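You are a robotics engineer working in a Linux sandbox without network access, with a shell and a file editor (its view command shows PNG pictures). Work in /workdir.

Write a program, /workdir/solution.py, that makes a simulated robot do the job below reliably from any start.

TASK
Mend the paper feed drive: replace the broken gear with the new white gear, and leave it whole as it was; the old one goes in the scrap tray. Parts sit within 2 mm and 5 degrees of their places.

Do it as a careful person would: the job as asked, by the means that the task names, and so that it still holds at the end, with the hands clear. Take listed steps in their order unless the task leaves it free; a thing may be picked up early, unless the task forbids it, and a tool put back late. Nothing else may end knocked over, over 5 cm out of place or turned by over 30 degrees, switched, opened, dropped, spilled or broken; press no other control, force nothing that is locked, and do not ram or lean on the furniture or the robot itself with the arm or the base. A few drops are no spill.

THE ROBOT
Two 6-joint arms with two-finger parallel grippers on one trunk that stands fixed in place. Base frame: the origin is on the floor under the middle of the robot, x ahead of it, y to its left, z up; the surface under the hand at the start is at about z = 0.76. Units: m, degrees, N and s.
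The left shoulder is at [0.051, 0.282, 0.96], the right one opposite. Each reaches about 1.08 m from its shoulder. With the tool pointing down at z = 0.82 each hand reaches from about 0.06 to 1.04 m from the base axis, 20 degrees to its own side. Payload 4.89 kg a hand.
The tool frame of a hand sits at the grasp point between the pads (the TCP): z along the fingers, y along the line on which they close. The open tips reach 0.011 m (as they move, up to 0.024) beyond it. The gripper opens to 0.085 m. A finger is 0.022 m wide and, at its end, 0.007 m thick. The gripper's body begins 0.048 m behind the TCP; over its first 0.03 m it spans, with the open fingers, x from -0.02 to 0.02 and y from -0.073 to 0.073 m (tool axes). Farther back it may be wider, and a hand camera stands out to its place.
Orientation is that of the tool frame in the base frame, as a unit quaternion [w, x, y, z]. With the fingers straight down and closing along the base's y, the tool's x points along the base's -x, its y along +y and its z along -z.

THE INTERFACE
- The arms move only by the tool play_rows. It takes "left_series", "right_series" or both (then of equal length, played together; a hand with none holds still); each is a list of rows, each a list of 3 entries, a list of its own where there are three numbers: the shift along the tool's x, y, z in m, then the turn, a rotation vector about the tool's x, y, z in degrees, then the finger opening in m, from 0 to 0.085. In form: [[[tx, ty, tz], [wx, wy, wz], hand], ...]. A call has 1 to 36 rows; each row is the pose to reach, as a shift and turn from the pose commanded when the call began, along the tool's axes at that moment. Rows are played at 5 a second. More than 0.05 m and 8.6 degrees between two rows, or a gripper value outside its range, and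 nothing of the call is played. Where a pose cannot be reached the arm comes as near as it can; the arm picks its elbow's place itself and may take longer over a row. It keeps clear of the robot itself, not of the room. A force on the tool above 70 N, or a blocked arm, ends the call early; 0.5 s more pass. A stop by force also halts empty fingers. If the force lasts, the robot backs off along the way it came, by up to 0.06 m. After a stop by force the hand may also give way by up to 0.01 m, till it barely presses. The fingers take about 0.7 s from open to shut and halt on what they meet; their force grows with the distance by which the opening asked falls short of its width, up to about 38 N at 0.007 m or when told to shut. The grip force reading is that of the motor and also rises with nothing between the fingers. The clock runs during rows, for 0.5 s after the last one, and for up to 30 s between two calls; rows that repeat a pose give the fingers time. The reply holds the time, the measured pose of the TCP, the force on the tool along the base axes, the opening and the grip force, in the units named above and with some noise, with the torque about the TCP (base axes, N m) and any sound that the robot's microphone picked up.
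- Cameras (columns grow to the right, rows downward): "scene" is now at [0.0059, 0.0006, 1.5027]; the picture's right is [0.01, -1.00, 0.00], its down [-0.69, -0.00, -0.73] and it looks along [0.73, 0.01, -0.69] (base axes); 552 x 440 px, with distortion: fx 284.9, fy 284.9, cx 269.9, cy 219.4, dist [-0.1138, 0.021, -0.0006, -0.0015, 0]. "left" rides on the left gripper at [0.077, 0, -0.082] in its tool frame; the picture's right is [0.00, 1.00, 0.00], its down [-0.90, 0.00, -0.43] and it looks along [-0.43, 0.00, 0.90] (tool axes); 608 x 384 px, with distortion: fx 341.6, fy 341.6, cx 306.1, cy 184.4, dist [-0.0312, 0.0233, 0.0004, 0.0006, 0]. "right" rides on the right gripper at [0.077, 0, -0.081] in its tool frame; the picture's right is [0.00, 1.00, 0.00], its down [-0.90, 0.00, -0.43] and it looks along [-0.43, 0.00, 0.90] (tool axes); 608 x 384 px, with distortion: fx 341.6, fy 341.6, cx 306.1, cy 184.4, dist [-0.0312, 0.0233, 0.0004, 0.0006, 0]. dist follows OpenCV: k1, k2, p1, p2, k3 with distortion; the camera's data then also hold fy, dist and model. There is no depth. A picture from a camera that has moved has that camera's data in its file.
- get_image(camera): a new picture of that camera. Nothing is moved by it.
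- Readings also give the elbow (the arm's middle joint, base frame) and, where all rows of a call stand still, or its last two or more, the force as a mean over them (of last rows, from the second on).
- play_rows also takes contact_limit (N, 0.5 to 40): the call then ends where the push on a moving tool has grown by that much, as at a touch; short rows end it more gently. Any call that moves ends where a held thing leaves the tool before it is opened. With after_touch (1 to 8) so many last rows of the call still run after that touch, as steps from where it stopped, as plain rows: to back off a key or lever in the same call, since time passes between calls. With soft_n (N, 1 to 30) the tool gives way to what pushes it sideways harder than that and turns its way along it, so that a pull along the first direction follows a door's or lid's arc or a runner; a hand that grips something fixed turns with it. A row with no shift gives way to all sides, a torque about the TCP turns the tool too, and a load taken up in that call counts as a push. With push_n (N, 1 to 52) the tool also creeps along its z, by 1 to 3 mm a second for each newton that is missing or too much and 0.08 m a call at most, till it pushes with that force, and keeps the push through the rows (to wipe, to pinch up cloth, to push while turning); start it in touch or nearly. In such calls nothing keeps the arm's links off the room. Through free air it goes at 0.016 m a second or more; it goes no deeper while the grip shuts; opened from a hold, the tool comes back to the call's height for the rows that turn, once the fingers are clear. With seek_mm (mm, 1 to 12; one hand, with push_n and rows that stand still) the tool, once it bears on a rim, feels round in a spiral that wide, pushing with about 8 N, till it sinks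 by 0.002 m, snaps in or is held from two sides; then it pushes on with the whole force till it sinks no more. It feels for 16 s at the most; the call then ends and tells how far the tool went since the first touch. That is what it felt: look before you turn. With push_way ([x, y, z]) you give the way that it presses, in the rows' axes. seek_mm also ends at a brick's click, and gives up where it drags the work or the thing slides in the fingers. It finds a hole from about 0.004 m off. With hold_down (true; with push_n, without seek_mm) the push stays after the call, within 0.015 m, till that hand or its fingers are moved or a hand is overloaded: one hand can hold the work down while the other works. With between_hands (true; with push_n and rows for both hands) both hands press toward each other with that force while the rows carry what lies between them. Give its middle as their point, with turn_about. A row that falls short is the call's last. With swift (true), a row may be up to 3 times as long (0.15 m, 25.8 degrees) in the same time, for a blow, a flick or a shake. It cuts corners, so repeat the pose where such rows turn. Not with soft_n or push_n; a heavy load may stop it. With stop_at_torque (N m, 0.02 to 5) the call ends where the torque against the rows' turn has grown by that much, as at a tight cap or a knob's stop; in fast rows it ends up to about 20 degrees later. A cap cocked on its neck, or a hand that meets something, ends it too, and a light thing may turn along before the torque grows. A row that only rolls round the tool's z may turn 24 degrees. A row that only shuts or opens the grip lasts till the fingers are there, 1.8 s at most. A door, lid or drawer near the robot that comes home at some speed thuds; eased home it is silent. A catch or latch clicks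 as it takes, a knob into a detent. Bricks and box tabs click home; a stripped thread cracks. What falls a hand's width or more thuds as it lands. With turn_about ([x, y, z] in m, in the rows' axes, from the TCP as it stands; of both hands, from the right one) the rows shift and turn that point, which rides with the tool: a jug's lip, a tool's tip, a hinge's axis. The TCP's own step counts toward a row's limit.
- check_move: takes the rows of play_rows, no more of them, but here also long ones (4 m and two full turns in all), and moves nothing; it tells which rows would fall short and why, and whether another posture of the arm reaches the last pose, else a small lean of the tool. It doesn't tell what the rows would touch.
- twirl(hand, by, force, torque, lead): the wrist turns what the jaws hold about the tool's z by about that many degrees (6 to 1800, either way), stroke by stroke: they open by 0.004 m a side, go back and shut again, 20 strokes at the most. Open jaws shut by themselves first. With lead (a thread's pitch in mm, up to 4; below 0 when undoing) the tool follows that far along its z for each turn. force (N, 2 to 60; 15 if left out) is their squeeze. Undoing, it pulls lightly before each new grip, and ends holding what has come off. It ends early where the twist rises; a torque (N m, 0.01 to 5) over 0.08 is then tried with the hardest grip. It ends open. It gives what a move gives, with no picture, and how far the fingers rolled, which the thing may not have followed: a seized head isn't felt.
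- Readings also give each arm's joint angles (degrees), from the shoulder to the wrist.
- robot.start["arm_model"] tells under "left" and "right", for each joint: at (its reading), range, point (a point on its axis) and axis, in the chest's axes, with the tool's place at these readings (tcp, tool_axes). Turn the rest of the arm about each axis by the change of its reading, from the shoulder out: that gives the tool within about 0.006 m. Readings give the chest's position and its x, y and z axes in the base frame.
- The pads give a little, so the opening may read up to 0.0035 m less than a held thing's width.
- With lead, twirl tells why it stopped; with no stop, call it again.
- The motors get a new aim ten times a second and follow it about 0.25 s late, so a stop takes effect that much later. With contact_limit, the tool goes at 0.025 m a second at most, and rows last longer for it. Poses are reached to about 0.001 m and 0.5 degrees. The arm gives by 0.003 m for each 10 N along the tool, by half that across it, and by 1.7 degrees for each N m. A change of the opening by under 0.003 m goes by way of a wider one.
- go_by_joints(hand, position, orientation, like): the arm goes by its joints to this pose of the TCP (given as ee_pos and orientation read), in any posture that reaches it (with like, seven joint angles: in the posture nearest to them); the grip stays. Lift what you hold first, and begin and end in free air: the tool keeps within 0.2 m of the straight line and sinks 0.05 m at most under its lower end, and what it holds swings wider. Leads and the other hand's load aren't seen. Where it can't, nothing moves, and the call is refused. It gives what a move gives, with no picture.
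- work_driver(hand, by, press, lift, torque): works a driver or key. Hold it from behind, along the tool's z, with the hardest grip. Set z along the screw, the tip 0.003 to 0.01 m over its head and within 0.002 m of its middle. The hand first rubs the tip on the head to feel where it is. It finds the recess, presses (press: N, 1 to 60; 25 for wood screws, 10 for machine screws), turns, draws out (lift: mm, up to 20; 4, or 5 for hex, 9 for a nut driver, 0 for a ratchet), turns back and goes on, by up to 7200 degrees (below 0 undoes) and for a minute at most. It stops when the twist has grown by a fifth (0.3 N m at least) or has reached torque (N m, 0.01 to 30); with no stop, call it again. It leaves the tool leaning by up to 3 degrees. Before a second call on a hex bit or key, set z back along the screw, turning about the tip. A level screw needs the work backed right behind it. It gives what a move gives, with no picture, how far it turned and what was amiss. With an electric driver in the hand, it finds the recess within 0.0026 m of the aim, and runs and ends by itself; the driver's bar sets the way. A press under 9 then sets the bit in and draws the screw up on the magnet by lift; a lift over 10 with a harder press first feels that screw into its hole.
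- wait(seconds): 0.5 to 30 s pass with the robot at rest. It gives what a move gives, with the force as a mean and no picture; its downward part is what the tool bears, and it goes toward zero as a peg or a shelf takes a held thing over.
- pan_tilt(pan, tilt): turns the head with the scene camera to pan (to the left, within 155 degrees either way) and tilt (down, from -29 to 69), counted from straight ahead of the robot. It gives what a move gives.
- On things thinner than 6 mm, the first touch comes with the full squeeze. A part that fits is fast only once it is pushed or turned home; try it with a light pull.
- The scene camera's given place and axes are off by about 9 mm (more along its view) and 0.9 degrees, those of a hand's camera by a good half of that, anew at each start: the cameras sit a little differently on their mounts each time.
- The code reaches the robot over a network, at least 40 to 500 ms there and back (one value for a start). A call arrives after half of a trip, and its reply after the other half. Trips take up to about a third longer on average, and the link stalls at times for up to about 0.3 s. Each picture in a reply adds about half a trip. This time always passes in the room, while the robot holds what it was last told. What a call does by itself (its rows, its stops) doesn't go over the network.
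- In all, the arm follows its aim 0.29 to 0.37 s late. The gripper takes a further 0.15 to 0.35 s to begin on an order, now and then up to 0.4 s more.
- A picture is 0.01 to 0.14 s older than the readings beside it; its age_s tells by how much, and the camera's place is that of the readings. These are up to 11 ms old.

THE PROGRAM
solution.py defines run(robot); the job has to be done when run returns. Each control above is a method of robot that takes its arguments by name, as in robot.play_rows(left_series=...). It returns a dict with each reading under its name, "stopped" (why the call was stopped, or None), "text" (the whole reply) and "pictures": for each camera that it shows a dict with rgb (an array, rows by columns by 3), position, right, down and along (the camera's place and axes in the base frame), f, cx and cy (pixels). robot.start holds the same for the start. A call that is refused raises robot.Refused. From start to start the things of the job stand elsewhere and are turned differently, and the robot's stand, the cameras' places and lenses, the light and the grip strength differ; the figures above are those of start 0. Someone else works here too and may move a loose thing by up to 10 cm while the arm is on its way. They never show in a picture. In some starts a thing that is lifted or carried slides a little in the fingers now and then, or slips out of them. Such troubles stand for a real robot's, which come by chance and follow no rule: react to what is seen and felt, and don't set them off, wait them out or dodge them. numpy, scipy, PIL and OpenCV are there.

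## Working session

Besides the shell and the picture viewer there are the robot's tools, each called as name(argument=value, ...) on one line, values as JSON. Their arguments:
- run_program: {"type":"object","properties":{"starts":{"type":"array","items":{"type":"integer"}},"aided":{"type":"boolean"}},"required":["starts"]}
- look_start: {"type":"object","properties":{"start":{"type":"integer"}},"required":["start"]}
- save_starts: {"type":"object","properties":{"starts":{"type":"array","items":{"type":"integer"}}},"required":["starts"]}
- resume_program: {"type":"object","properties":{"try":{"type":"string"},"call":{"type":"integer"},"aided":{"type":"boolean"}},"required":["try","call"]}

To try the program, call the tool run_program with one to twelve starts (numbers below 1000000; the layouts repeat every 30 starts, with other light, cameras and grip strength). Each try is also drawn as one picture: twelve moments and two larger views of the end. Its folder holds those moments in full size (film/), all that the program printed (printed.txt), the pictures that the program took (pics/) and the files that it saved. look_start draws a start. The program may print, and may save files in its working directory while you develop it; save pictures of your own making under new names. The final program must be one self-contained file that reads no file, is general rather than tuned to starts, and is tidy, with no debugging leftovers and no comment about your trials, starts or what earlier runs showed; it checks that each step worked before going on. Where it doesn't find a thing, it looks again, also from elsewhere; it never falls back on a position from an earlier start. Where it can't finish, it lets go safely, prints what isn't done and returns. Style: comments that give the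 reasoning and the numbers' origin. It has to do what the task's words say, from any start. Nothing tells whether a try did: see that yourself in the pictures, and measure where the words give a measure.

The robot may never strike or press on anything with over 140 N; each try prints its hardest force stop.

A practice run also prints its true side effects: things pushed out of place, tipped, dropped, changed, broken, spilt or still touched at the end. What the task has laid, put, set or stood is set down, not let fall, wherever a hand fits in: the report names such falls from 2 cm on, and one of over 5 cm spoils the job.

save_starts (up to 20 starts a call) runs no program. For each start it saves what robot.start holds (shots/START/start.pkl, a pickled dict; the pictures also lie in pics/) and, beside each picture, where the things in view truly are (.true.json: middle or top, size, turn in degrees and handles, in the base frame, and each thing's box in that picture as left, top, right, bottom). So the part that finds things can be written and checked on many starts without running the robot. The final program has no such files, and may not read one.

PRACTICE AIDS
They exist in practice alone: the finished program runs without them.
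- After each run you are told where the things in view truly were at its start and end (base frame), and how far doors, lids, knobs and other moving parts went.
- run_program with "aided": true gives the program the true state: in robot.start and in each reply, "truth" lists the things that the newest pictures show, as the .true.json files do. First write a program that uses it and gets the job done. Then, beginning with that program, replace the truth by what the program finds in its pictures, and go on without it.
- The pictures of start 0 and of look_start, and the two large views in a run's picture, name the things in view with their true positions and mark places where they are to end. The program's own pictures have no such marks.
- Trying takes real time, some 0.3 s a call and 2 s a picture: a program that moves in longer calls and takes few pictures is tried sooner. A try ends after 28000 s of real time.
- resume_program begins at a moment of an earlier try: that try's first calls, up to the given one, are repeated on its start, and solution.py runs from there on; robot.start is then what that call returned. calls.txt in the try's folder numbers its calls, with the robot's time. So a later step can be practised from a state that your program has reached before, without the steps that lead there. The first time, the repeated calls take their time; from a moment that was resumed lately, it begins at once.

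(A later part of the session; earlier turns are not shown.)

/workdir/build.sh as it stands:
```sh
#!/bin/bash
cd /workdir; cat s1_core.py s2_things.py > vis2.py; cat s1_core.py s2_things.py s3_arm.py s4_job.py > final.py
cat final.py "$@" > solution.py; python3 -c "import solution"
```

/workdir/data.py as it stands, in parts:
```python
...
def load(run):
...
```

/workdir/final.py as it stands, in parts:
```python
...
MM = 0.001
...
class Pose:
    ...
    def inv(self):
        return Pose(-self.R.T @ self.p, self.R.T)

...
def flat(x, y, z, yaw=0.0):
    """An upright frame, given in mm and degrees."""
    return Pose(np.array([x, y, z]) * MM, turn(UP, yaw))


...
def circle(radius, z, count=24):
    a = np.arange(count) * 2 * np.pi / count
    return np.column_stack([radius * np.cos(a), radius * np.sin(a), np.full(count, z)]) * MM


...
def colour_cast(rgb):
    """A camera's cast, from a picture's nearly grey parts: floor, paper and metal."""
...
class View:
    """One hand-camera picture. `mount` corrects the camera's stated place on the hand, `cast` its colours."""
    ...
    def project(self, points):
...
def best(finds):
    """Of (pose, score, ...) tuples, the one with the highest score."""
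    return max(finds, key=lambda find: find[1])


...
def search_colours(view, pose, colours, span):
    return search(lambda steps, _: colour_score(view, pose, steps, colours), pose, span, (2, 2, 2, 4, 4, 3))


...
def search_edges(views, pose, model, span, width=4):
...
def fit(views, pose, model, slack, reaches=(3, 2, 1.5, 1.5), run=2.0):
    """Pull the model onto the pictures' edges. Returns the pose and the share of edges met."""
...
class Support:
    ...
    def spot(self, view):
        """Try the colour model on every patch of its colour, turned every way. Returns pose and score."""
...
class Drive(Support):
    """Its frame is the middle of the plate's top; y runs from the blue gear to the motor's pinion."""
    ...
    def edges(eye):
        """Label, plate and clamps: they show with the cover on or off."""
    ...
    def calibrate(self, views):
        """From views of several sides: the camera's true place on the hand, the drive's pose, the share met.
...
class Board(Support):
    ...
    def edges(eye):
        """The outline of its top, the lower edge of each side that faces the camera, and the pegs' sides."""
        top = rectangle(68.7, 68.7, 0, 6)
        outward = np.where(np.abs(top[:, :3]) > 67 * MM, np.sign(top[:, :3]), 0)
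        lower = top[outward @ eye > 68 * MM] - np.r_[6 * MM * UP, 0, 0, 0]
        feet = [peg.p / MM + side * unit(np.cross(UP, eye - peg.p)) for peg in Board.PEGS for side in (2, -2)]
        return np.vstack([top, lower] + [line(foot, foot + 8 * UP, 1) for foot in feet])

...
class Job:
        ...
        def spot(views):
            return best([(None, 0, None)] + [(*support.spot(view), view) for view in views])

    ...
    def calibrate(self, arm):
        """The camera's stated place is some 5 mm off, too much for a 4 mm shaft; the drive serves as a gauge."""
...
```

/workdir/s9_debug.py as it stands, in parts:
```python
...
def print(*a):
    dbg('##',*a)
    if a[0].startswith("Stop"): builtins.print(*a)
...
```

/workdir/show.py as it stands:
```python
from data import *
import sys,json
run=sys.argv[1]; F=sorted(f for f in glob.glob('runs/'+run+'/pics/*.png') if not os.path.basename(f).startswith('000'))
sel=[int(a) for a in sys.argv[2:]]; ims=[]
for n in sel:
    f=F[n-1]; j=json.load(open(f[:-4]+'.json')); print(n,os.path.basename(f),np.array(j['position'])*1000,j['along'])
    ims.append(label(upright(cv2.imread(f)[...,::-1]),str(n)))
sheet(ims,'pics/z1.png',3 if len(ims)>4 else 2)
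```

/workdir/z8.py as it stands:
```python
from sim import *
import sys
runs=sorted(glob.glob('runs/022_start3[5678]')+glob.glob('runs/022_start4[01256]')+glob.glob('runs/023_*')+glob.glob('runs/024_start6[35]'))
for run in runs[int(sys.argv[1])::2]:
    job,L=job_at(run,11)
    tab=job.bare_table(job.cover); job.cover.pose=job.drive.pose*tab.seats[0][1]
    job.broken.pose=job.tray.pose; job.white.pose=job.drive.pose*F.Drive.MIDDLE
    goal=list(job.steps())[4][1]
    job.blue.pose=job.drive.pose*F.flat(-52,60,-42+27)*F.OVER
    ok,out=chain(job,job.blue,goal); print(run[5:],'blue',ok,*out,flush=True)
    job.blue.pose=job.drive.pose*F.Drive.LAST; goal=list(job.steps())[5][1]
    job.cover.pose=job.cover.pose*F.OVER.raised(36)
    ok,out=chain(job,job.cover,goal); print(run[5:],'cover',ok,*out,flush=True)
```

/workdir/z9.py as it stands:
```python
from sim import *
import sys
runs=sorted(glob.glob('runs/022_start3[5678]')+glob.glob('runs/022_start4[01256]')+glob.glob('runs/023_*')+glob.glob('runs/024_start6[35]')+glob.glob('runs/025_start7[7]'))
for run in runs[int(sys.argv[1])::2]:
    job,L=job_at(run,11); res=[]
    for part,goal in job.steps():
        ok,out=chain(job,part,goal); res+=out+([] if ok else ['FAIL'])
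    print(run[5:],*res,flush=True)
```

```bash
cd /workdir && (python3 z9.py 0 > z9a.txt & python3 z9.py 1 > z9b.txt; wait); cat z9a.txt z9b.txt | sed 's/ roll-\?0//g; s/ rest [-0-9]*//g; s/right/r/g; s/left/l/g; s/ rho[-0-9]*//g' | cut -c1-220; (python3 z8.py 0 > z8a.txt & python3 z8.py 1 > z8b.txt; wait); cat z8a.txt z8b.txt | awk '{print $1,$2,$3,(NF-3)/8}' | tr '\n' ';'
```

```text
022_start35 [r h90 lean0 w54/67 0.6s] [r h90 lean0 w44/57 0.7s] [r h90 lean0 w39/52 0.6s] [r h87 lean0 w39/52 0.6s] [r h87 lean0 w44/57 0.7s] [r h90 lean0 w54/67 0.5s]
022_start37 [r h89 lean-0 w54/67 0.5s] [l h-90 lean0 w44/57 1.3s] [l h-90 lean0 w39/52 0.6s] [l h-93 lean0 w39/52 0.6s] [l h-93 lean0 w44/57 0.8s] [l h-90 lean0 w54/67 0.5s]
022_start40 [r h90 lean-0 w54/67 0.5s] [r h90 lean5 w44/57 0.9s] [r h90 lean-0 w39/52 0.6s] [r h97 lean0 w39/52 0.6s] [r h97 lean5 w44/57 0.7s] [r h90 lean-0 w54/67 0.5s]
022_start42 [r h90 lean0 w54/67 0.6s] [r h90 lean10 w44/57 1.1s] [r h90 lean0 w39/52 0.7s] [r h92 lean0 w39/52 0.7s] [r h92 lean10 w44/57 0.8s] [r h90 lean0 w54/67 0.6s]
022_start46 [r h90 lean-0 w54/67 0.5s] [r h90 lean10 w44/57 1.2s] [r h90 lean-0 w39/52 0.6s] [r h95 lean5 w39/52 0.6s] [r h80 lean10 w44/57 0.8s] [r h90 lean-0 w54/67 0.5s]
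023_start1 [r h90 lean0 w54/67 0.5s] [l h-90 lean-0 w44/57 2.5s] [l h-90 lean-0 w39/52 0.6s] [l h-97 lean0 w39/52 0.6s] [l h-97 lean0 w44/57 0.7s] [l h-90 lean-0 w54/67 0.5s]
023_start39 [r h90 lean-0 w54/67 0.6s] [l h-90 lean0 w44/57 2.1s] [l h-90 lean0 w39/52 0.7s] [l h-89 lean0 w39/52 0.7s] [l h-89 lean0 w44/57 0.8s] [r h90 lean-0 w54/67 0.6s]
023_start44 [r h90 lean-0 w54/67 0.5s] [r h90 lean-0 w44/57 0.7s] [r h90 lean-0 w39/52 0.6s] [r h94 lean0 w39/52 0.6s] [r h94 lean0 w44/57 0.7s] [r h90 lean-0 w54/67 0.5s]
024_start65 [r h90 lean-0 w54/67 0.5s] [r h90 lean-0 w44/57 0.7s] [r h90 lean-0 w39/52 0.6s] [r h87 lean0 w39/52 0.6s] [r h87 lean0 w44/57 0.7s] [r h90 lean-0 w54/67 0.5s]
022_start36 [r h90 lean-0 w54/67 0.6s] [l h-90 lean-0 w44/57 2.0s] [l h-90 lean-0 w39/52 0.7s] [l h-93 lean0 w39/52 0.7s] [l h-93 lean0 w44/57 0.8s] [l h-90 lean-0 w54/67 0.5s]
022_start38 [r h90 lean0 w54/67 0.5s] [l h-90 lean-0 w44/57 2.4s] [l h-90 lean-0 w39/52 0.6s] [l h-93 lean0 w39/52 0.7s] [l h-93 lean0 w44/57 0.8s] [l h-90 lean-0 w54/67 0.5s]
022_start41 [r h90 lean0 w54/67 0.5s] [r h90 lean20 w44/57 2.2s] [r h90 lean0 w39/52 0.6s] [r h72 lean5 w39/52 0.7s] [r h87 lean20 w44/57 1.0s] [r h90 lean0 w54/67 0.5s]
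022_start45 [r h90 lean-0 w54/67 0.5s] [r h90 lean-0 w44/57 0.7s] [r h90 lean-0 w39/52 0.6s] [r h88 lean0 w39/52 0.6s] [r h88 lean0 w44/57 0.7s] [r h90 lean-0 w54/67 0.5s]
023_start0 [r h90 lean-0 w54/67 0.5s] [r h90 lean-0 w44/57 0.7s] [r h90 lean-0 w39/52 0.6s] [r h94 lean0 w39/52 0.6s] [r h94 lean0 w44/57 0.7s] [r h90 lean-0 w54/67 0.5s]
023_start2 [r h90 lean0 w54/67 0.5s] [r h90 lean15 w44/57 1.7s] [r h90 lean-0 w39/52 0.6s] [r h87 lean5 w39/52 0.6s] [r h87 lean15 w44/57 0.8s] [r h90 lean-0 w54/67 0.5s]
023_start43 [r h90 lean-0 w54/67 0.5s] [l h-90 lean0 w44/57 1.2s] [l h-90 lean0 w39/52 0.6s] [l h-85 lean0 w39/52 0.6s] [l h-85 lean0 w44/57 0.8s] [l h-90 lean0 w54/67 0.5s]
024_start63 [r h90 lean0 w54/67 0.6s] [l h-90 lean0 w44/57 1.8s] [l h-90 lean0 w39/52 0.6s] [l h-90 lean0 w39/52 0.6s] [l h-90 lean0 w44/57 0.7s] [l h-90 lean0 w54/67 0.5s]
025_start77 [r h91 lean-0 w54/67 0.5s] [r h91 lean5 w44/57 1.0s] [r h91 lean-0 w39/52 0.6s] [r h98 lean0 w39/52 0.6s] [r h83 lean5 w44/57 0.8s] [r h91 lean-0 w54/67 0.5s]
022_start35 blue True 2.25;022_start35 cover True 2.25;022_start37 blue True 2.25;022_start37 cover True 3.375;022_start40 blue True 2.25;022_start40 cover True 2.25;022_start42 blue False 0.25;022_start42 cover True 2.25;022_start46 blue True 2.25;022_start46 cover True 3.375;023_start1 blue True 2.25;023_start1 cover True 2.25;023_start39 blue True 3.375;023_start39 cover True 3.375;023_start44 blue True 2.25;023_start44 cover True 3.375;024_start65 blue True 2.25;024_start65 cover True 2.25;022_start36 blue True 2.25;022_start36 cover True 3.375;022_start38 blue True 2.25;022_start38 cover True 2.25;022_start41 blue True 2.25;022_start41 cover True 3.375;022_start45 blue True 2.25;022_start45 cover True 2.25;023_start0 blue True 2.25;023_start0 cover True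 3.375;023_start2 blue True 2.25;023_start2 cover True 3.375;023_start43 blue True 2.25;023_start43 cover True 3.375;024_start63 blue True 3.375;024_start63 cover True 3.375;
```

```bash
cd /workdir && ./build.sh && cp solution.py old/clean_027.py && grep -c 'truth\|dbg' solution.py
```

```text
0
```

run_program(starts=[20,21,22,23,24,25,26,27,28,29])

```text
start 20: the program ran to its end; ended at 51 s after 24 calls; force stops 0; side effects: none; picture: runs/027_start20/film.png
truly, at the start (base frame, m): black gear middle [0.74, 0.093, 0.81], turned -90.0 degrees; white gear middle [0.636, 0.294, 0.777], turned -73.0 degrees; blue gear middle [0.74, 0.038, 0.816], turned -90.0 degrees; clear gear cover middle [0.74, 0.07, 0.82], turned -90.0 degrees; broken gear middle [0.74, 0.066, 0.814], turned -90.0 degrees; scrap tray top [0.725, -0.165, 0.764], turned -86.0 degrees; scrap tray middle [0.725, -0.165, 0.772], turned -86.0 degrees; gear peg board middle [0.661, 0.341, 0.768], turned -73.0 degrees; printer module middle [0.858, -0.269, 0.779], turned 88.0 degrees; small module board middle [0.877, -0.269, 0.786], turned 88.0 degrees
truly, at the end (base frame, m): black gear middle [0.74, 0.093, 0.81], turned -90.0 degrees; white gear middle [0.636, 0.294, 0.777], turned -73.0 degrees; blue gear middle [0.74, 0.038, 0.816], turned -90.0 degrees; clear gear cover middle [0.74, 0.07, 0.82], turned -90.0 degrees; broken gear middle [0.74, 0.066, 0.814], turned -90.0 degrees; scrap tray top [0.725, -0.165, 0.764], turned -86.0 degrees; gear peg board middle [0.661, 0.341, 0.768], turned -73.0 degrees
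Stopping, because the left camera cannot make out the drive. Not done: take the cover off, take the blue gear off, scrap the broken gear, fit the white gear, refit the blue gear, refit the cover.

start 21: the program ran to its end; ended at 232 s after 111 calls; force stops 0; side effects: none; picture: runs/027_start21/film.png
truly, at the start (base frame, m): black gear middle [0.74, -0.007, 0.81], turned -90.0 degrees; white gear middle [0.649, 0.192, 0.777], turned -79.0 degrees; blue gear middle [0.74, -0.062, 0.816], turned -90.0 degrees; clear gear cover middle [0.74, -0.03, 0.82], turned -90.0 degrees; broken gear middle [0.74, -0.034, 0.814], turned -90.0 degrees; scrap tray top [0.665, -0.252, 0.764], turned -61.0 degrees; scrap tray middle [0.665, -0.252, 0.772], turned -61.0 degrees; printer module middle [0.858, -0.369, 0.779], turned 88.0 degrees; small module board middle [0.877, -0.369, 0.786], turned 88.0 degrees; printer module middle [0.859, -0.449, 0.779], turned 88.0 degrees; gear peg board middle [0.679, 0.236, 0.768], turned -79.0 degrees; small module board middle [0.878, -0.45, 0.786], turned 88.0 degrees; printer module middle [0.926, -0.37, 0.779], turned 89.0 degrees; small module board middle [0.945, -0.371, 0.786], turned 89.0 degrees; printer module middle [0.925, -0.45, 0.779], turned 90.0 degrees; small module board middle [0.945, -0.45, 0.786], turned 90.0 degrees
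truly, at the end (base frame, m): black gear middle [0.74, -0.007, 0.81], turned -90.0 degrees; white gear middle [0.74, -0.034, 0.814], turned -75.0 degrees; blue gear middle [0.74, -0.063, 0.816], turned -90.0 degrees; clear gear cover middle [0.74, -0.03, 0.82], turned -90.0 degrees; broken gear middle [0.663, -0.252, 0.775], turned -91.0 degrees; scrap tray top [0.665, -0.252, 0.764], turned -61.0 degrees; scrap tray middle [0.665, -0.252, 0.772], turned -61.0 degrees; gear peg board middle [0.681, 0.235, 0.768], turned -79.0 degrees
Done: take the cover off.
Done: take the blue gear off.
Done: scrap the broken gear.
Done: fit the white gear.
Done: refit the blue gear.
Done: refit the cover.

start 22: the program ran to its end; ended at 247 s after 107 calls; force stops 0; side effects: none; picture: runs/027_start22/film.png
truly, at the start (base frame, m): black gear middle [0.79, -0.007, 0.81], turned -90.0 degrees; white gear middle [0.674, 0.129, 0.777], turned -96.0 degrees; blue gear middle [0.79, -0.062, 0.816], turned -90.0 degrees; clear gear cover middle [0.79, -0.03, 0.82], turned -90.0 degrees; broken gear middle [0.79, -0.034, 0.814], turned -90.0 degrees; scrap tray top [0.726, -0.234, 0.764], turned -61.0 degrees; gear peg board middle [0.716, 0.163, 0.768], turned -96.0 degrees; scrap tray middle [0.726, -0.234, 0.772], turned -61.0 degrees
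truly, at the end (base frame, m): black gear middle [0.79, -0.007, 0.81], turned -90.0 degrees; white gear middle [0.79, -0.034, 0.814], turned -90.0 degrees; blue gear middle [0.79, -0.062, 0.816], turned -90.0 degrees; clear gear cover middle [0.79, -0.03, 0.82], turned -90.0 degrees; broken gear middle [0.725, -0.232, 0.775], turned -91.0 degrees; scrap tray top [0.726, -0.234, 0.764], turned -61.0 degrees
Done: take the cover off.
Done: take the blue gear off.
Done: scrap the broken gear.
Done: fit the white gear.
Done: refit the blue gear.
Done: refit the cover.

start 23: the program ran to its end; ended at 220 s after 103 calls; force stops 0; side effects: none; picture: runs/027_start23/film.png
truly, at the start (base frame, m): black gear middle [0.89, -0.057, 0.81], turned -90.0 degrees; white gear middle [0.758, 0.107, 0.777], turned -99.0 degrees; blue gear middle [0.89, -0.112, 0.816], turned -90.0 degrees; clear gear cover middle [0.89, -0.08, 0.82], turned -90.0 degrees; broken gear middle [0.89, -0.084, 0.814], turned -90.0 degrees; scrap tray top [0.878, -0.343, 0.764], turned -94.0 degrees; gear peg board middle [0.801, 0.138, 0.768], turned -99.0 degrees; scrap tray middle [0.878, -0.343, 0.772], turned -94.0 degrees
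truly, at the end (base frame, m): black gear middle [0.89, -0.057, 0.81], turned -90.0 degrees; white gear middle [0.89, -0.084, 0.814], turned -105.0 degrees; blue gear middle [0.89, -0.112, 0.816], turned -90.0 degrees; clear gear cover middle [0.89, -0.08, 0.82], turned -90.0 degrees; broken gear middle [0.878, -0.342, 0.775], turned -94.0 degrees; scrap tray top [0.878, -0.343, 0.764], turned -94.0 degrees
Done: take the cover off.
Done: take the blue gear off.
Done: scrap the broken gear.
Done: fit the white gear.
Done: refit the blue gear.
Done: refit the cover.

start 24: the program ran to its end; ended at 265 s after 108 calls; force stops 0; side effects: none; picture: runs/027_start24/film.png
truly, at the start (base frame, m): black gear middle [0.79, -0.007, 0.81], turned -90.0 degrees; white gear middle [0.698, 0.126, 0.777], turned -51.0 degrees; blue gear middle [0.79, -0.062, 0.816], turned -90.0 degrees; clear gear cover middle [0.79, -0.03, 0.82], turned -90.0 degrees; broken gear middle [0.79, -0.034, 0.814], turned -90.0 degrees; scrap tray top [0.676, -0.235, 0.764], turned -104.0 degrees; scrap tray middle [0.676, -0.235, 0.772], turned -104.0 degrees; gear peg board middle [0.704, 0.18, 0.768], turned -51.0 degrees
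truly, at the end (base frame, m): black gear middle [0.79, -0.007, 0.81], turned -90.0 degrees; white gear middle [0.79, -0.034, 0.814], turned -45.0 degrees; blue gear middle [0.79, -0.063, 0.816], turned -80.0 degrees; clear gear cover middle [0.79, -0.03, 0.82], turned -90.0 degrees; broken gear middle [0.676, -0.233, 0.775], turned -89.0 degrees; scrap tray top [0.676, -0.235, 0.764], turned -104.0 degrees; scrap tray middle [0.676, -0.235, 0.772], turned -104.0 degrees
Done: take the cover off.
Done: take the blue gear off.
Done: scrap the broken gear.
Done: fit the white gear.
Done: refit the blue gear.
Done: refit the cover.

start 25: the program ran to its end; ended at 249 s after 116 calls; force stops 0; side effects: none; picture: runs/027_start25/film.png
truly, at the start (base frame, m): black gear middle [0.84, 0.093, 0.81], turned -90.0 degrees; white gear middle [0.726, 0.302, 0.777], turned -113.0 degrees; blue gear middle [0.84, 0.038, 0.816], turned -90.0 degrees; clear gear cover middle [0.84, 0.07, 0.82], turned -90.0 degrees; broken gear middle [0.84, 0.066, 0.814], turned -90.0 degrees; scrap tray top [0.736, 0.066, 0.767], turned -22.0 degrees; gear peg board middle [0.775, 0.323, 0.768], turned -113.0 degrees; scrap tray middle [0.736, 0.066, 0.775], turned -22.0 degrees
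truly, at the end (base frame, m): black gear middle [0.84, 0.093, 0.81], turned -90.0 degrees; white gear middle [0.84, 0.066, 0.814], turned -105.0 degrees; blue gear middle [0.84, 0.037, 0.816], turned -90.0 degrees; clear gear cover middle [0.84, 0.07, 0.82], turned -90.0 degrees; broken gear middle [0.734, 0.067, 0.778], turned -96.0 degrees; scrap tray top [0.736, 0.066, 0.767], turned -22.0 degrees
Done: take the cover off.
Done: take the blue gear off.
Done: scrap the broken gear.
Done: fit the white gear.
Done: refit the blue gear.
Done: refit the cover.

start 26: the program ran to its end; ended at 253 s after 97 calls; force stops 0; side effects: none; picture: runs/027_start26/film.png
truly, at the start (base frame, m): black gear middle [0.84, 0.043, 0.81], turned -90.0 degrees; white gear middle [0.768, 0.211, 0.777], turned -88.0 degrees; blue gear middle [0.84, -0.012, 0.816], turned -90.0 degrees; clear gear cover middle [0.84, 0.02, 0.82], turned -90.0 degrees; broken gear middle [0.84, 0.016, 0.814], turned -90.0 degrees; scrap tray top [0.769, -0.177, 0.764], turned -87.0 degrees; gear peg board middle [0.805, 0.25, 0.768], turned -88.0 degrees; scrap tray middle [0.769, -0.177, 0.772], turned -87.0 degrees
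truly, at the end (base frame, m): black gear middle [0.84, 0.043, 0.81], turned -90.0 degrees; white gear middle [0.773, 0.239, 0.777], turned 7.0 degrees; blue gear middle [0.774, 0.21, 0.779], turned -105.0 degrees; clear gear cover middle [0.72, 0.02, 0.778], turned -90.0 degrees; broken gear middle [0.84, 0.016, 0.814], turned -90.0 degrees; scrap tray top [0.769, -0.177, 0.764], turned -87.0 degrees
Done: take the cover off.
Going on from a fresh look: the blue gear did not go home.
Going on from a fresh look: the peg board has moved.
Going on from a fresh look: the blue gear did not go home.
Going on from a fresh look: the blue gear did not go home.
Going on from a fresh look: the blue gear did not go home.
Stopping, because there is nowhere to set the blue gear down. Not done: take the blue gear off, scrap the broken gear, fit the white gear, refit the blue gear, refit the cover.

start 27: the program ran to its end; ended at 221 s after 104 calls; force stops 0; side effects: none; picture: runs/027_start27/film.png
truly, at the start (base frame, m): black gear middle [0.84, -0.057, 0.81], turned -90.0 degrees; white gear middle [0.707, 0.052, 0.777], turned -76.0 degrees; blue gear middle [0.84, -0.112, 0.816], turned -90.0 degrees; clear gear cover middle [0.84, -0.08, 0.82], turned -90.0 degrees; broken gear middle [0.84, -0.084, 0.814], turned -90.0 degrees; scrap tray top [0.781, -0.371, 0.764], turned -123.0 degrees; gear peg board middle [0.734, 0.098, 0.768], turned -76.0 degrees; scrap tray middle [0.781, -0.371, 0.772], turned -123.0 degrees
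truly, at the end (base frame, m): black gear middle [0.84, -0.057, 0.81], turned -90.0 degrees; white gear middle [0.84, -0.084, 0.814], turned -76.0 degrees; blue gear middle [0.84, -0.112, 0.816], turned -90.0 degrees; clear gear cover middle [0.84, -0.08, 0.82], turned -90.0 degrees; broken gear middle [0.782, -0.37, 0.775], turned -93.0 degrees; scrap tray top [0.781, -0.371, 0.764], turned -123.0 degrees; scrap tray middle [0.781, -0.371, 0.772], turned -123.0 degrees
Done: take the cover off.
Done: take the blue gear off.
Done: scrap the broken gear.
Done: fit the white gear.
Done: refit the blue gear.
Done: refit the cover.

start 28: the program ran to its end; ended at 258 s after 118 calls; force stops 0; side effects: none; picture: runs/027_start28/film.png
truly, at the start (base frame, m): black gear middle [0.79, -0.007, 0.81], turned -90.0 degrees; white gear middle [0.682, 0.181, 0.777], turned -104.0 degrees; blue gear middle [0.79, -0.062, 0.816], turned -90.0 degrees; clear gear cover middle [0.79, -0.03, 0.82], turned -90.0 degrees; broken gear middle [0.79, -0.034, 0.814], turned -90.0 degrees; scrap tray top [0.828, -0.217, 0.764], turned -68.0 degrees; gear peg board middle [0.728, 0.208, 0.768], turned -104.0 degrees; scrap tray middle [0.828, -0.217, 0.772], turned -68.0 degrees; printer module middle [0.908, -0.369, 0.779], turned 88.0 degrees; small module board middle [0.927, -0.369, 0.786], turned 88.0 degrees; printer module middle [0.909, -0.449, 0.779], turned 88.0 degrees; small module board middle [0.928, -0.45, 0.786], turned 88.0 degrees; printer module middle [0.976, -0.37, 0.779], turned 89.0 degrees; small module board middle [0.995, -0.371, 0.786], turned 89.0 degrees; leaflet middle [0.986, 0.104, 0.893], turned -89.0 degrees
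truly, at the end (base frame, m): black gear middle [0.79, -0.007, 0.81], turned -90.0 degrees; white gear middle [0.79, -0.034, 0.814], turned -105.0 degrees; blue gear middle [0.79, -0.063, 0.816], turned -89.0 degrees; clear gear cover middle [0.79, -0.03, 0.82], turned -90.0 degrees; broken gear middle [0.828, -0.217, 0.775], turned -173.0 degrees; scrap tray top [0.828, -0.217, 0.764], turned -68.0 degrees
Done: take the cover off.
Done: take the blue gear off.
Going on from a fresh look: the broken gear slipped out of the fingers.
Done: scrap the broken gear.
Done: fit the white gear.
Done: refit the blue gear.
Done: refit the cover.

start 29: the program ran to its end; ended at 215 s after 105 calls; force stops 0; side effects: none; picture: runs/027_start29/film.png
truly, at the start (base frame, m): black gear middle [0.84, -0.007, 0.81], turned -90.0 degrees; white gear middle [0.727, 0.202, 0.777], turned -103.0 degrees; blue gear middle [0.84, -0.062, 0.816], turned -90.0 degrees; clear gear cover middle [0.84, -0.03, 0.82], turned -90.0 degrees; broken gear middle [0.84, -0.034, 0.814], turned -90.0 degrees; scrap tray top [0.769, -0.224, 0.764], turned -57.0 degrees; scrap tray middle [0.769, -0.224, 0.772], turned -57.0 degrees; gear peg board middle [0.773, 0.231, 0.768], turned -103.0 degrees
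truly, at the end (base frame, m): black gear middle [0.84, -0.007, 0.81], turned -90.0 degrees; white gear middle [0.84, -0.033, 0.814], turned -104.0 degrees; blue gear middle [0.84, -0.062, 0.816], turned -92.0 degrees; clear gear cover middle [0.84, -0.03, 0.82], turned -90.0 degrees; broken gear middle [0.769, -0.223, 0.775], turned -88.0 degrees; scrap tray top [0.769, -0.224, 0.764], turned -57.0 degrees
Done: take the cover off.
Done: take the blue gear off.
Done: scrap the broken gear.
Done: fit the white gear.
Done: refit the blue gear.
Done: refit the cover.
```

```bash
cd /workdir && ls runs/027_start20/pics/*.png | wc -l; python3 show.py 027_start20 1 2 3 4 5 6 7 8 9 && cp pics/z1.png pics/z20.png; python3 show.py 027_start26 1 2 7 15 16 17 && cp pics/z1.png pics/z26.png
```

```text
14
1 004_left.png [ 583.8  300.6 1214. ] [0.4288, 0.0002, -0.9034]
2 006_left.png [ 602.6    1.1 1212.5] [0.4291, -0.0001, -0.9032]
3 009_left.png [647.1  65.1 972. ] [0.4292, -0.0, -0.9032]
4 011_left.png [669.8 124.2 972.4] [0.3034, -0.305, -0.9027]
5 014_left.png [728.9 149.3 972.7] [-0.0018, -0.4309, -0.9024]
6 016_left.png [776.5 133.  973. ] [-0.2508, -0.3519, -0.9018]
7 019_left.png [757. 143. 973.] [-0.1507, -0.4048, -0.9019]
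8 021_left.png [701.2 142.7 973.7] [0.1427, -0.4064, -0.9024]
9 024_left.png [654.7 101.3 973.4] [0.3887, -0.1849, -0.9026]
1 004_left.png [ 584.5  300.5 1210.3] [0.4295, -0.0004, -0.9031]
2 006_left.png [ 606.     2.6 1209.1] [0.4302, -0.0006, -0.9028]
7 020_right.png [ 587.4 -301.6 1213.5] [0.4298, -0.0005, -0.9029]
15 059_left.png [844.6 292.5 913. ] [0.0139, -0.4291, -0.9032]
16 064_left.png [840.8 291.7 883. ] [0.0148, -0.431, -0.9023]
17 068_left.png [841.5 310.1 908.9] [0.0166, -0.5849, -0.811]
```

View /workdir/pics/z20.png

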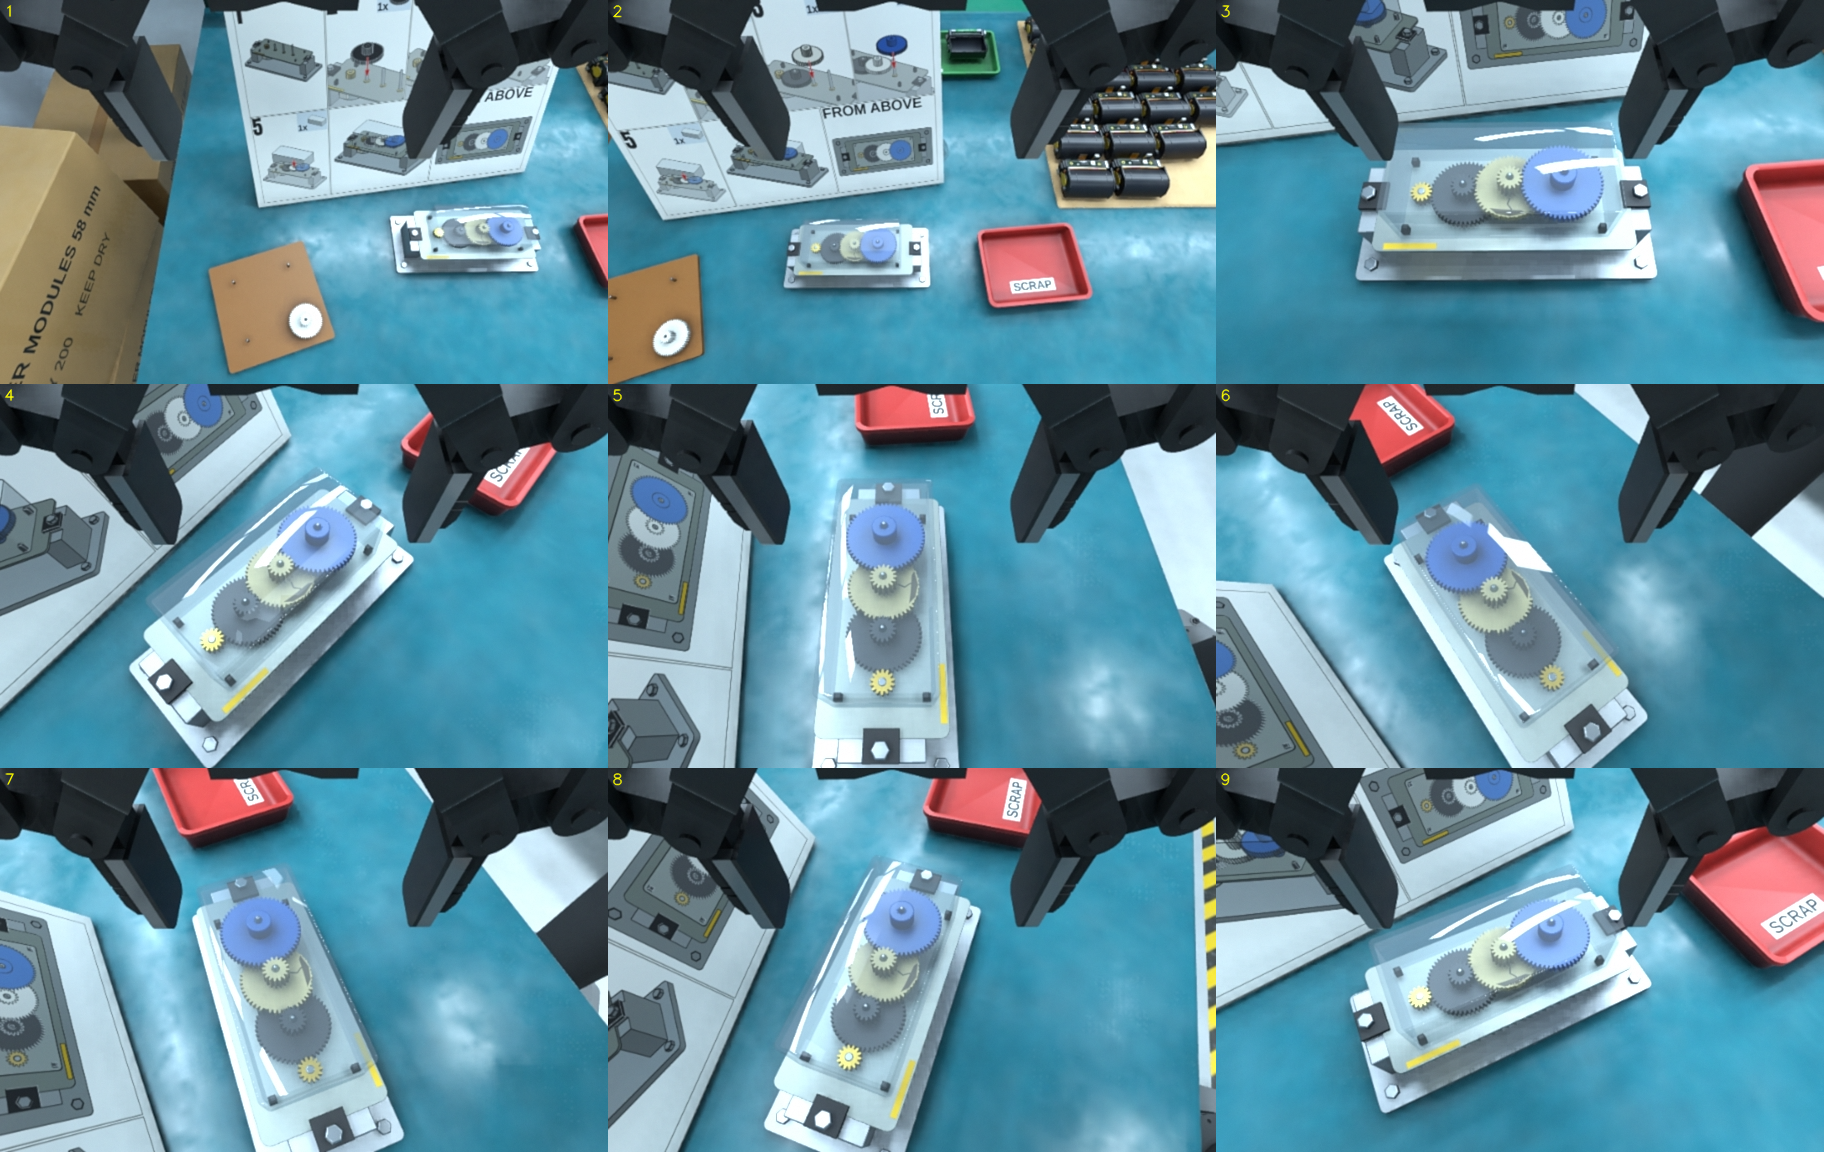

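View /workdir/pics/z26.png

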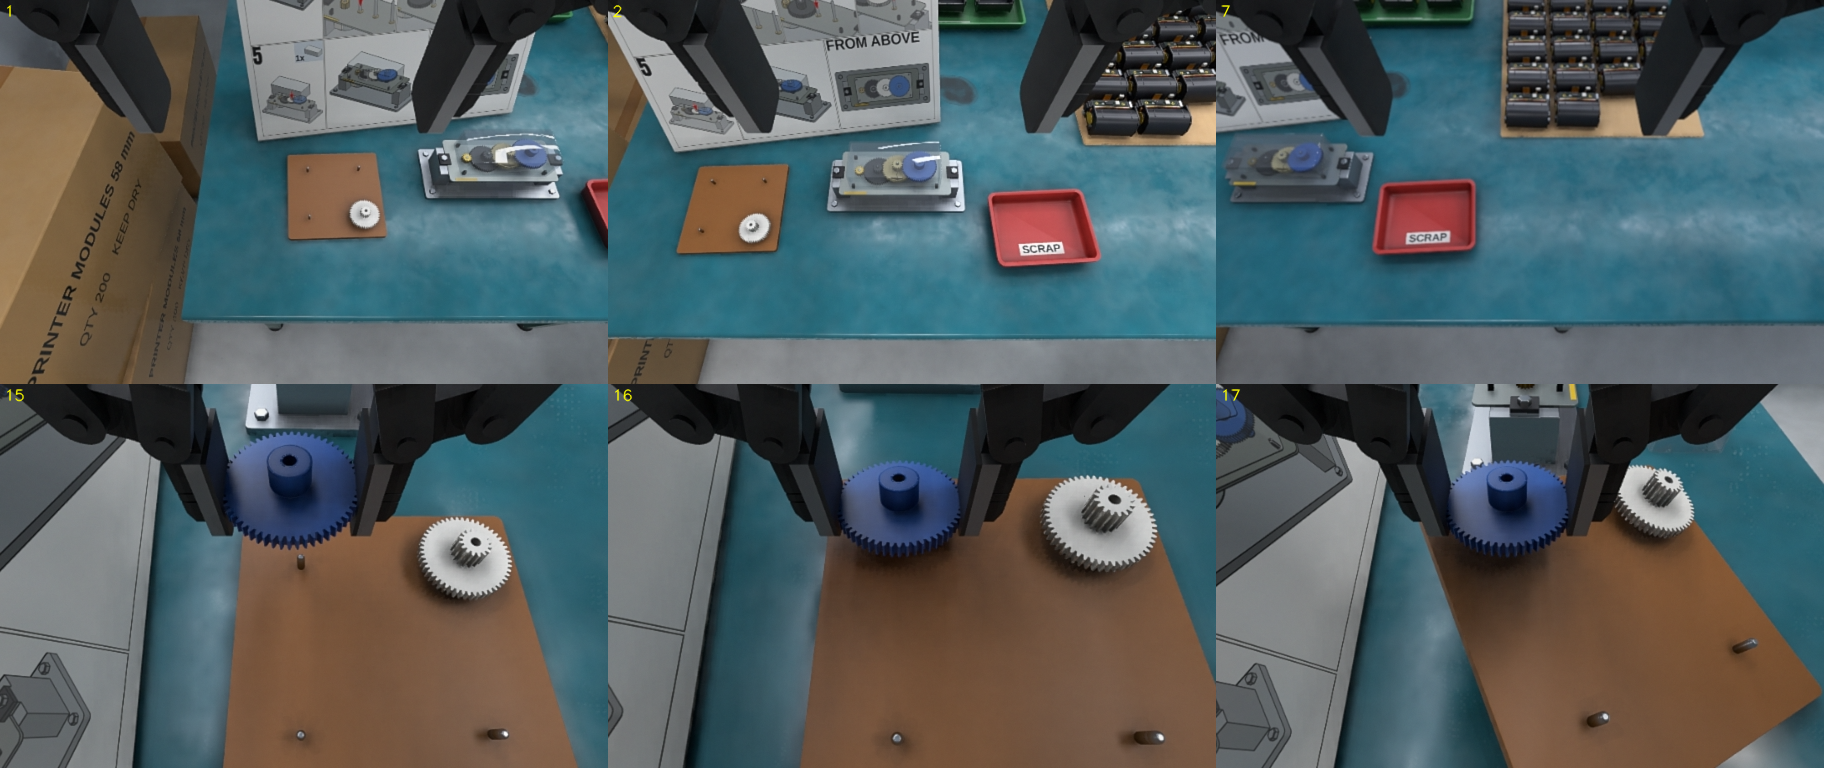

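```bash
cd /workdir && cat data2.py | head -40; cat runs/027_start26/pics/059_left.json; sed -n 55,100p runs/027_start26/calls.txt | cut -c1-200
```

```text
from data import *
def load2(run):
    L=pickle.load(open(run+'/log.pkl','rb'))
    F=sorted(f for f in glob.glob(run+'/pics/*.png') if not os.path.basename(f).startswith('000'))
    assert len(F)==len(L),(run,len(F),len(L))
    for e,f in zip(L,F): e['file']=f
    return L
def view2(e): return View(picture(e),e['w'],e['mount'],cast_of(e))
N2={'cover':'clear gear cover'}
def truth(e,name):
    return next((t for t in e['truth'] or [] if t['name']==N2.get(name,name) and 'centre' in t),None)
def drops(pattern='runs/019_*'):
    for r in sorted(glob.glob(pattern),key=lambda r:int(r.split('start')[1])):
        L=load2(r)
        for i,e in enumerate(L):
            if e.get('tag','').startswith('far'):
                name=e['tag'][4:]; close=[x for x in L[i+1:i+3] if x.get('tag')=='close '+name]
                t=truth(e,name) or (close and truth(close[0],name))
                yield r[9:],name,e,close,t
{"position": [0.8446, 0.2925, 0.913], "right": [0.9997, 0.0255, 0.0032], "down": [0.0217, -0.903, 0.4293], "along": [0.0139, -0.4291, -0.9032], "f": 341.6, "cx": 306.1, "cy": 184.4, "fy": 341.6, "dist": [-0.0312, 0.0233, 0.0004, 0.0006, 0], "model": "radial", "age_s": 0.035}55 128.2 s play_rows
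56 128.6 s get_image
57 132.4 s play_rows
58 133.7 s play_rows
59 135.3 s play_rows
60 152.9 s play_rows
61 154.4 s play_rows
62 154.7 s get_image
63 157.6 s play_rows
64 162.1 s play_rows
65 162.4 s get_image
66 166.5 s play_rows
67 168.5 s play_rows
68 170.6 s play_rows
69 173.1 s play_rows
70 173.5 s get_image
71 176.2 s play_rows
72 176.5 s get_image
73 180.0 s play_rows
74 182.5 s play_rows
75 184.4 s play_rows
76 186.5 s play_rows
77 190.5 s play_rows
78 190.8 s get_image
79 195.1 s play_rows
80 196.4 s play_rows
81 197.9 s play_rows
82 212.7 s play_rows
83 214.3 s play_rows
84 214.6 s get_image
85 217.7 s play_rows
86 219.7 s play_rows
87 220.0 s get_image
88 223.9 s play_rows
89 226.0 s play_rows
90 234.3 s play_rows
91 235.8 s play_rows
92 236.2 s get_image
93 239.4 s play_rows
94 243.7 s play_rows
95 245.6 s play_rows
96 248.1 s play_rows
97 252.7 s play_rows
```

```bash
cd /workdir && cat > replay.py <<'EOF'
import glob, os, json, cv2, numpy as np, importlib
import final as F
from final import *
np.set_printoptions(suppress=True, linewidth=200, precision=1, floatmode='fixed')
def files(run): return sorted(f for f in glob.glob('runs/'+run+'/pics/*.png') if not os.path.basename(f).startswith('000'))
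def cast(run,side): return colour_cast(cv2.imread('runs/%s/pics/000_%s.png'%(run,side))[...,::-1])
def view(run,n,w=85,mount=np.zeros(6)):
    f=files(run)[n-1]; j=json.load(open(f[:-4]+'.json')); j['rgb']=cv2.imread(f)[...,::-1]
    return View(j,w,mount,cast(run,'left' if 'left' in f else 'right'))
def ps(p): return 'None' if not p else '%s yaw %.1f tilt %.1f'%(p.p/MM,p.yaw,p.tilt)
def draw(v,pairs,k=2,box=None):
    im=cv2.resize(np.clip(v.rgb,0,255).astype(np.uint8),None,fx=k,fy=k,interpolation=cv2.INTER_CUBIC)
    for pts,col in pairs:
        for u in v.project(pts): cv2.circle(im,tuple(np.round((u+0.5)*k*16-8).astype(int)),16,col,-1,cv2.LINE_AA,4)
    if box: im=im[box[1]*k:box[3]*k,box[0]*k:box[2]*k]
    return im[::-1,::-1].copy()
def save(ims,f,cols=2):
    while len(ims)%cols: ims.append(0*ims[0])
    cv2.imwrite(f,np.vstack([np.hstack(ims[i:i+cols]) for i in range(0,len(ims),cols)])[...,::-1])
EOF
cat > t_20.py <<'EOF'
from replay import *
run='027_start20'; d=Drive()
for n in (1,2): p,s=d.spot(view(run,n)); print(n,ps(p),s)
d.pose=best([d.spot(view(run,n)) for n in (1,2)])[0]
true=flat(740,70,802)
for ns in ((3,4,5,6),(7,8,9,10,11)):
    vs=[view(run,n) for n in ns]
    for v in vs:
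        a,s1=search_colours(v,d.pose,d.colours,(24,24,0,0,0,8)); b,s2=search_edges([v],a,d.edges,(3,3,8,0,0,2),2); c,s3=fit([v],b,d.edges,(5,5,5,1,1,1))
        print('  ',ps(a),'%.2f'%s1,ps(b),'%.2f'%s2,ps(c),'%.2f'%s3)
    m,p,s=d.calibrate(vs); print(m,ps(p),s)
    if ns[0]==3: save([draw(v,[(p(d.edges(p.inv()(v.camera.p))[:,:3]),(255,0,0))],2,(120,0,500,330)) for v in vs],'pics/z1.png')
EOF
python3 t_20.py
```

```text
1 [729.7  80.2 802.0] yaw -1.4 tilt 0.0 0.6785879006833555
2 [729.1  66.8 802.0] yaw -0.5 tilt 0.0 0.7261070093830105
   [732.4  68.0 802.0] yaw -0.0 tilt 0.0 0.67 [730.2  66.5 812.0] yaw 0.4 tilt 0.0 0.20 [730.3  66.8 811.3] yaw 0.7 tilt 0.3 0.45
   [737.0  75.1 802.0] yaw 0.1 tilt 0.0 0.70 [738.6  71.1 799.0] yaw 0.8 tilt 0.0 0.25 [738.4  71.1 798.3] yaw 0.6 tilt 0.2 0.66
   [743.5  73.6 802.0] yaw 0.2 tilt 0.0 0.74 [740.9  70.8 799.6] yaw 1.1 tilt 0.0 0.19 [740.8  71.1 800.1] yaw 0.6 tilt 0.1 0.70
   [748.4  74.5 802.0] yaw 0.7 tilt 0.0 0.61 [749.0  73.5 802.6] yaw 0.8 tilt 0.0 0.18 [749.2  73.8 803.1] yaw 0.5 tilt 0.6 0.68
[-3.1  5.7  4.6 -0.7  0.4  0.3] [742.4  62.8 802.0] yaw 0.4 tilt 0.0 0.40648379052369077
   [745.0  73.8 802.0] yaw -0.8 tilt 0.0 0.65 [744.8  76.2 793.1] yaw 0.3 tilt 0.0 0.24 [745.2  77.4 795.7] yaw 0.5 tilt 0.7 0.76
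   [741.2  74.0 802.0] yaw 0.6 tilt 0.0 0.72 [742.0  71.8 793.3] yaw 0.8 tilt 0.0 0.24 [741.9  71.8 794.2] yaw 0.7 tilt 0.5 0.73
   [734.2  70.5 802.0] yaw -0.3 tilt 0.0 0.73 [732.1  69.9 796.8] yaw 0.5 tilt 0.0 0.25 [732.1  70.1 796.5] yaw 0.3 tilt 0.1 0.62
   [731.2  66.6 802.0] yaw -0.3 tilt 0.0 0.74 [728.4  63.1 799.3] yaw 0.6 tilt 0.0 0.23 [728.3  63.3 799.4] yaw 0.5 tilt 0.9 0.49
   [732.7  59.2 802.0] yaw -0.8 tilt 0.0 0.75 [734.7  55.7 803.0] yaw 0.7 tilt 0.0 0.26 [734.4  55.3 804.1] yaw 0.5 tilt 0.4 0.67
[-1.5  7.7 -2.2 -0.6 -0.1 -0.0] [740.7  63.3 802.0] yaw 0.5 tilt 0.0 0.35648994515539306
```

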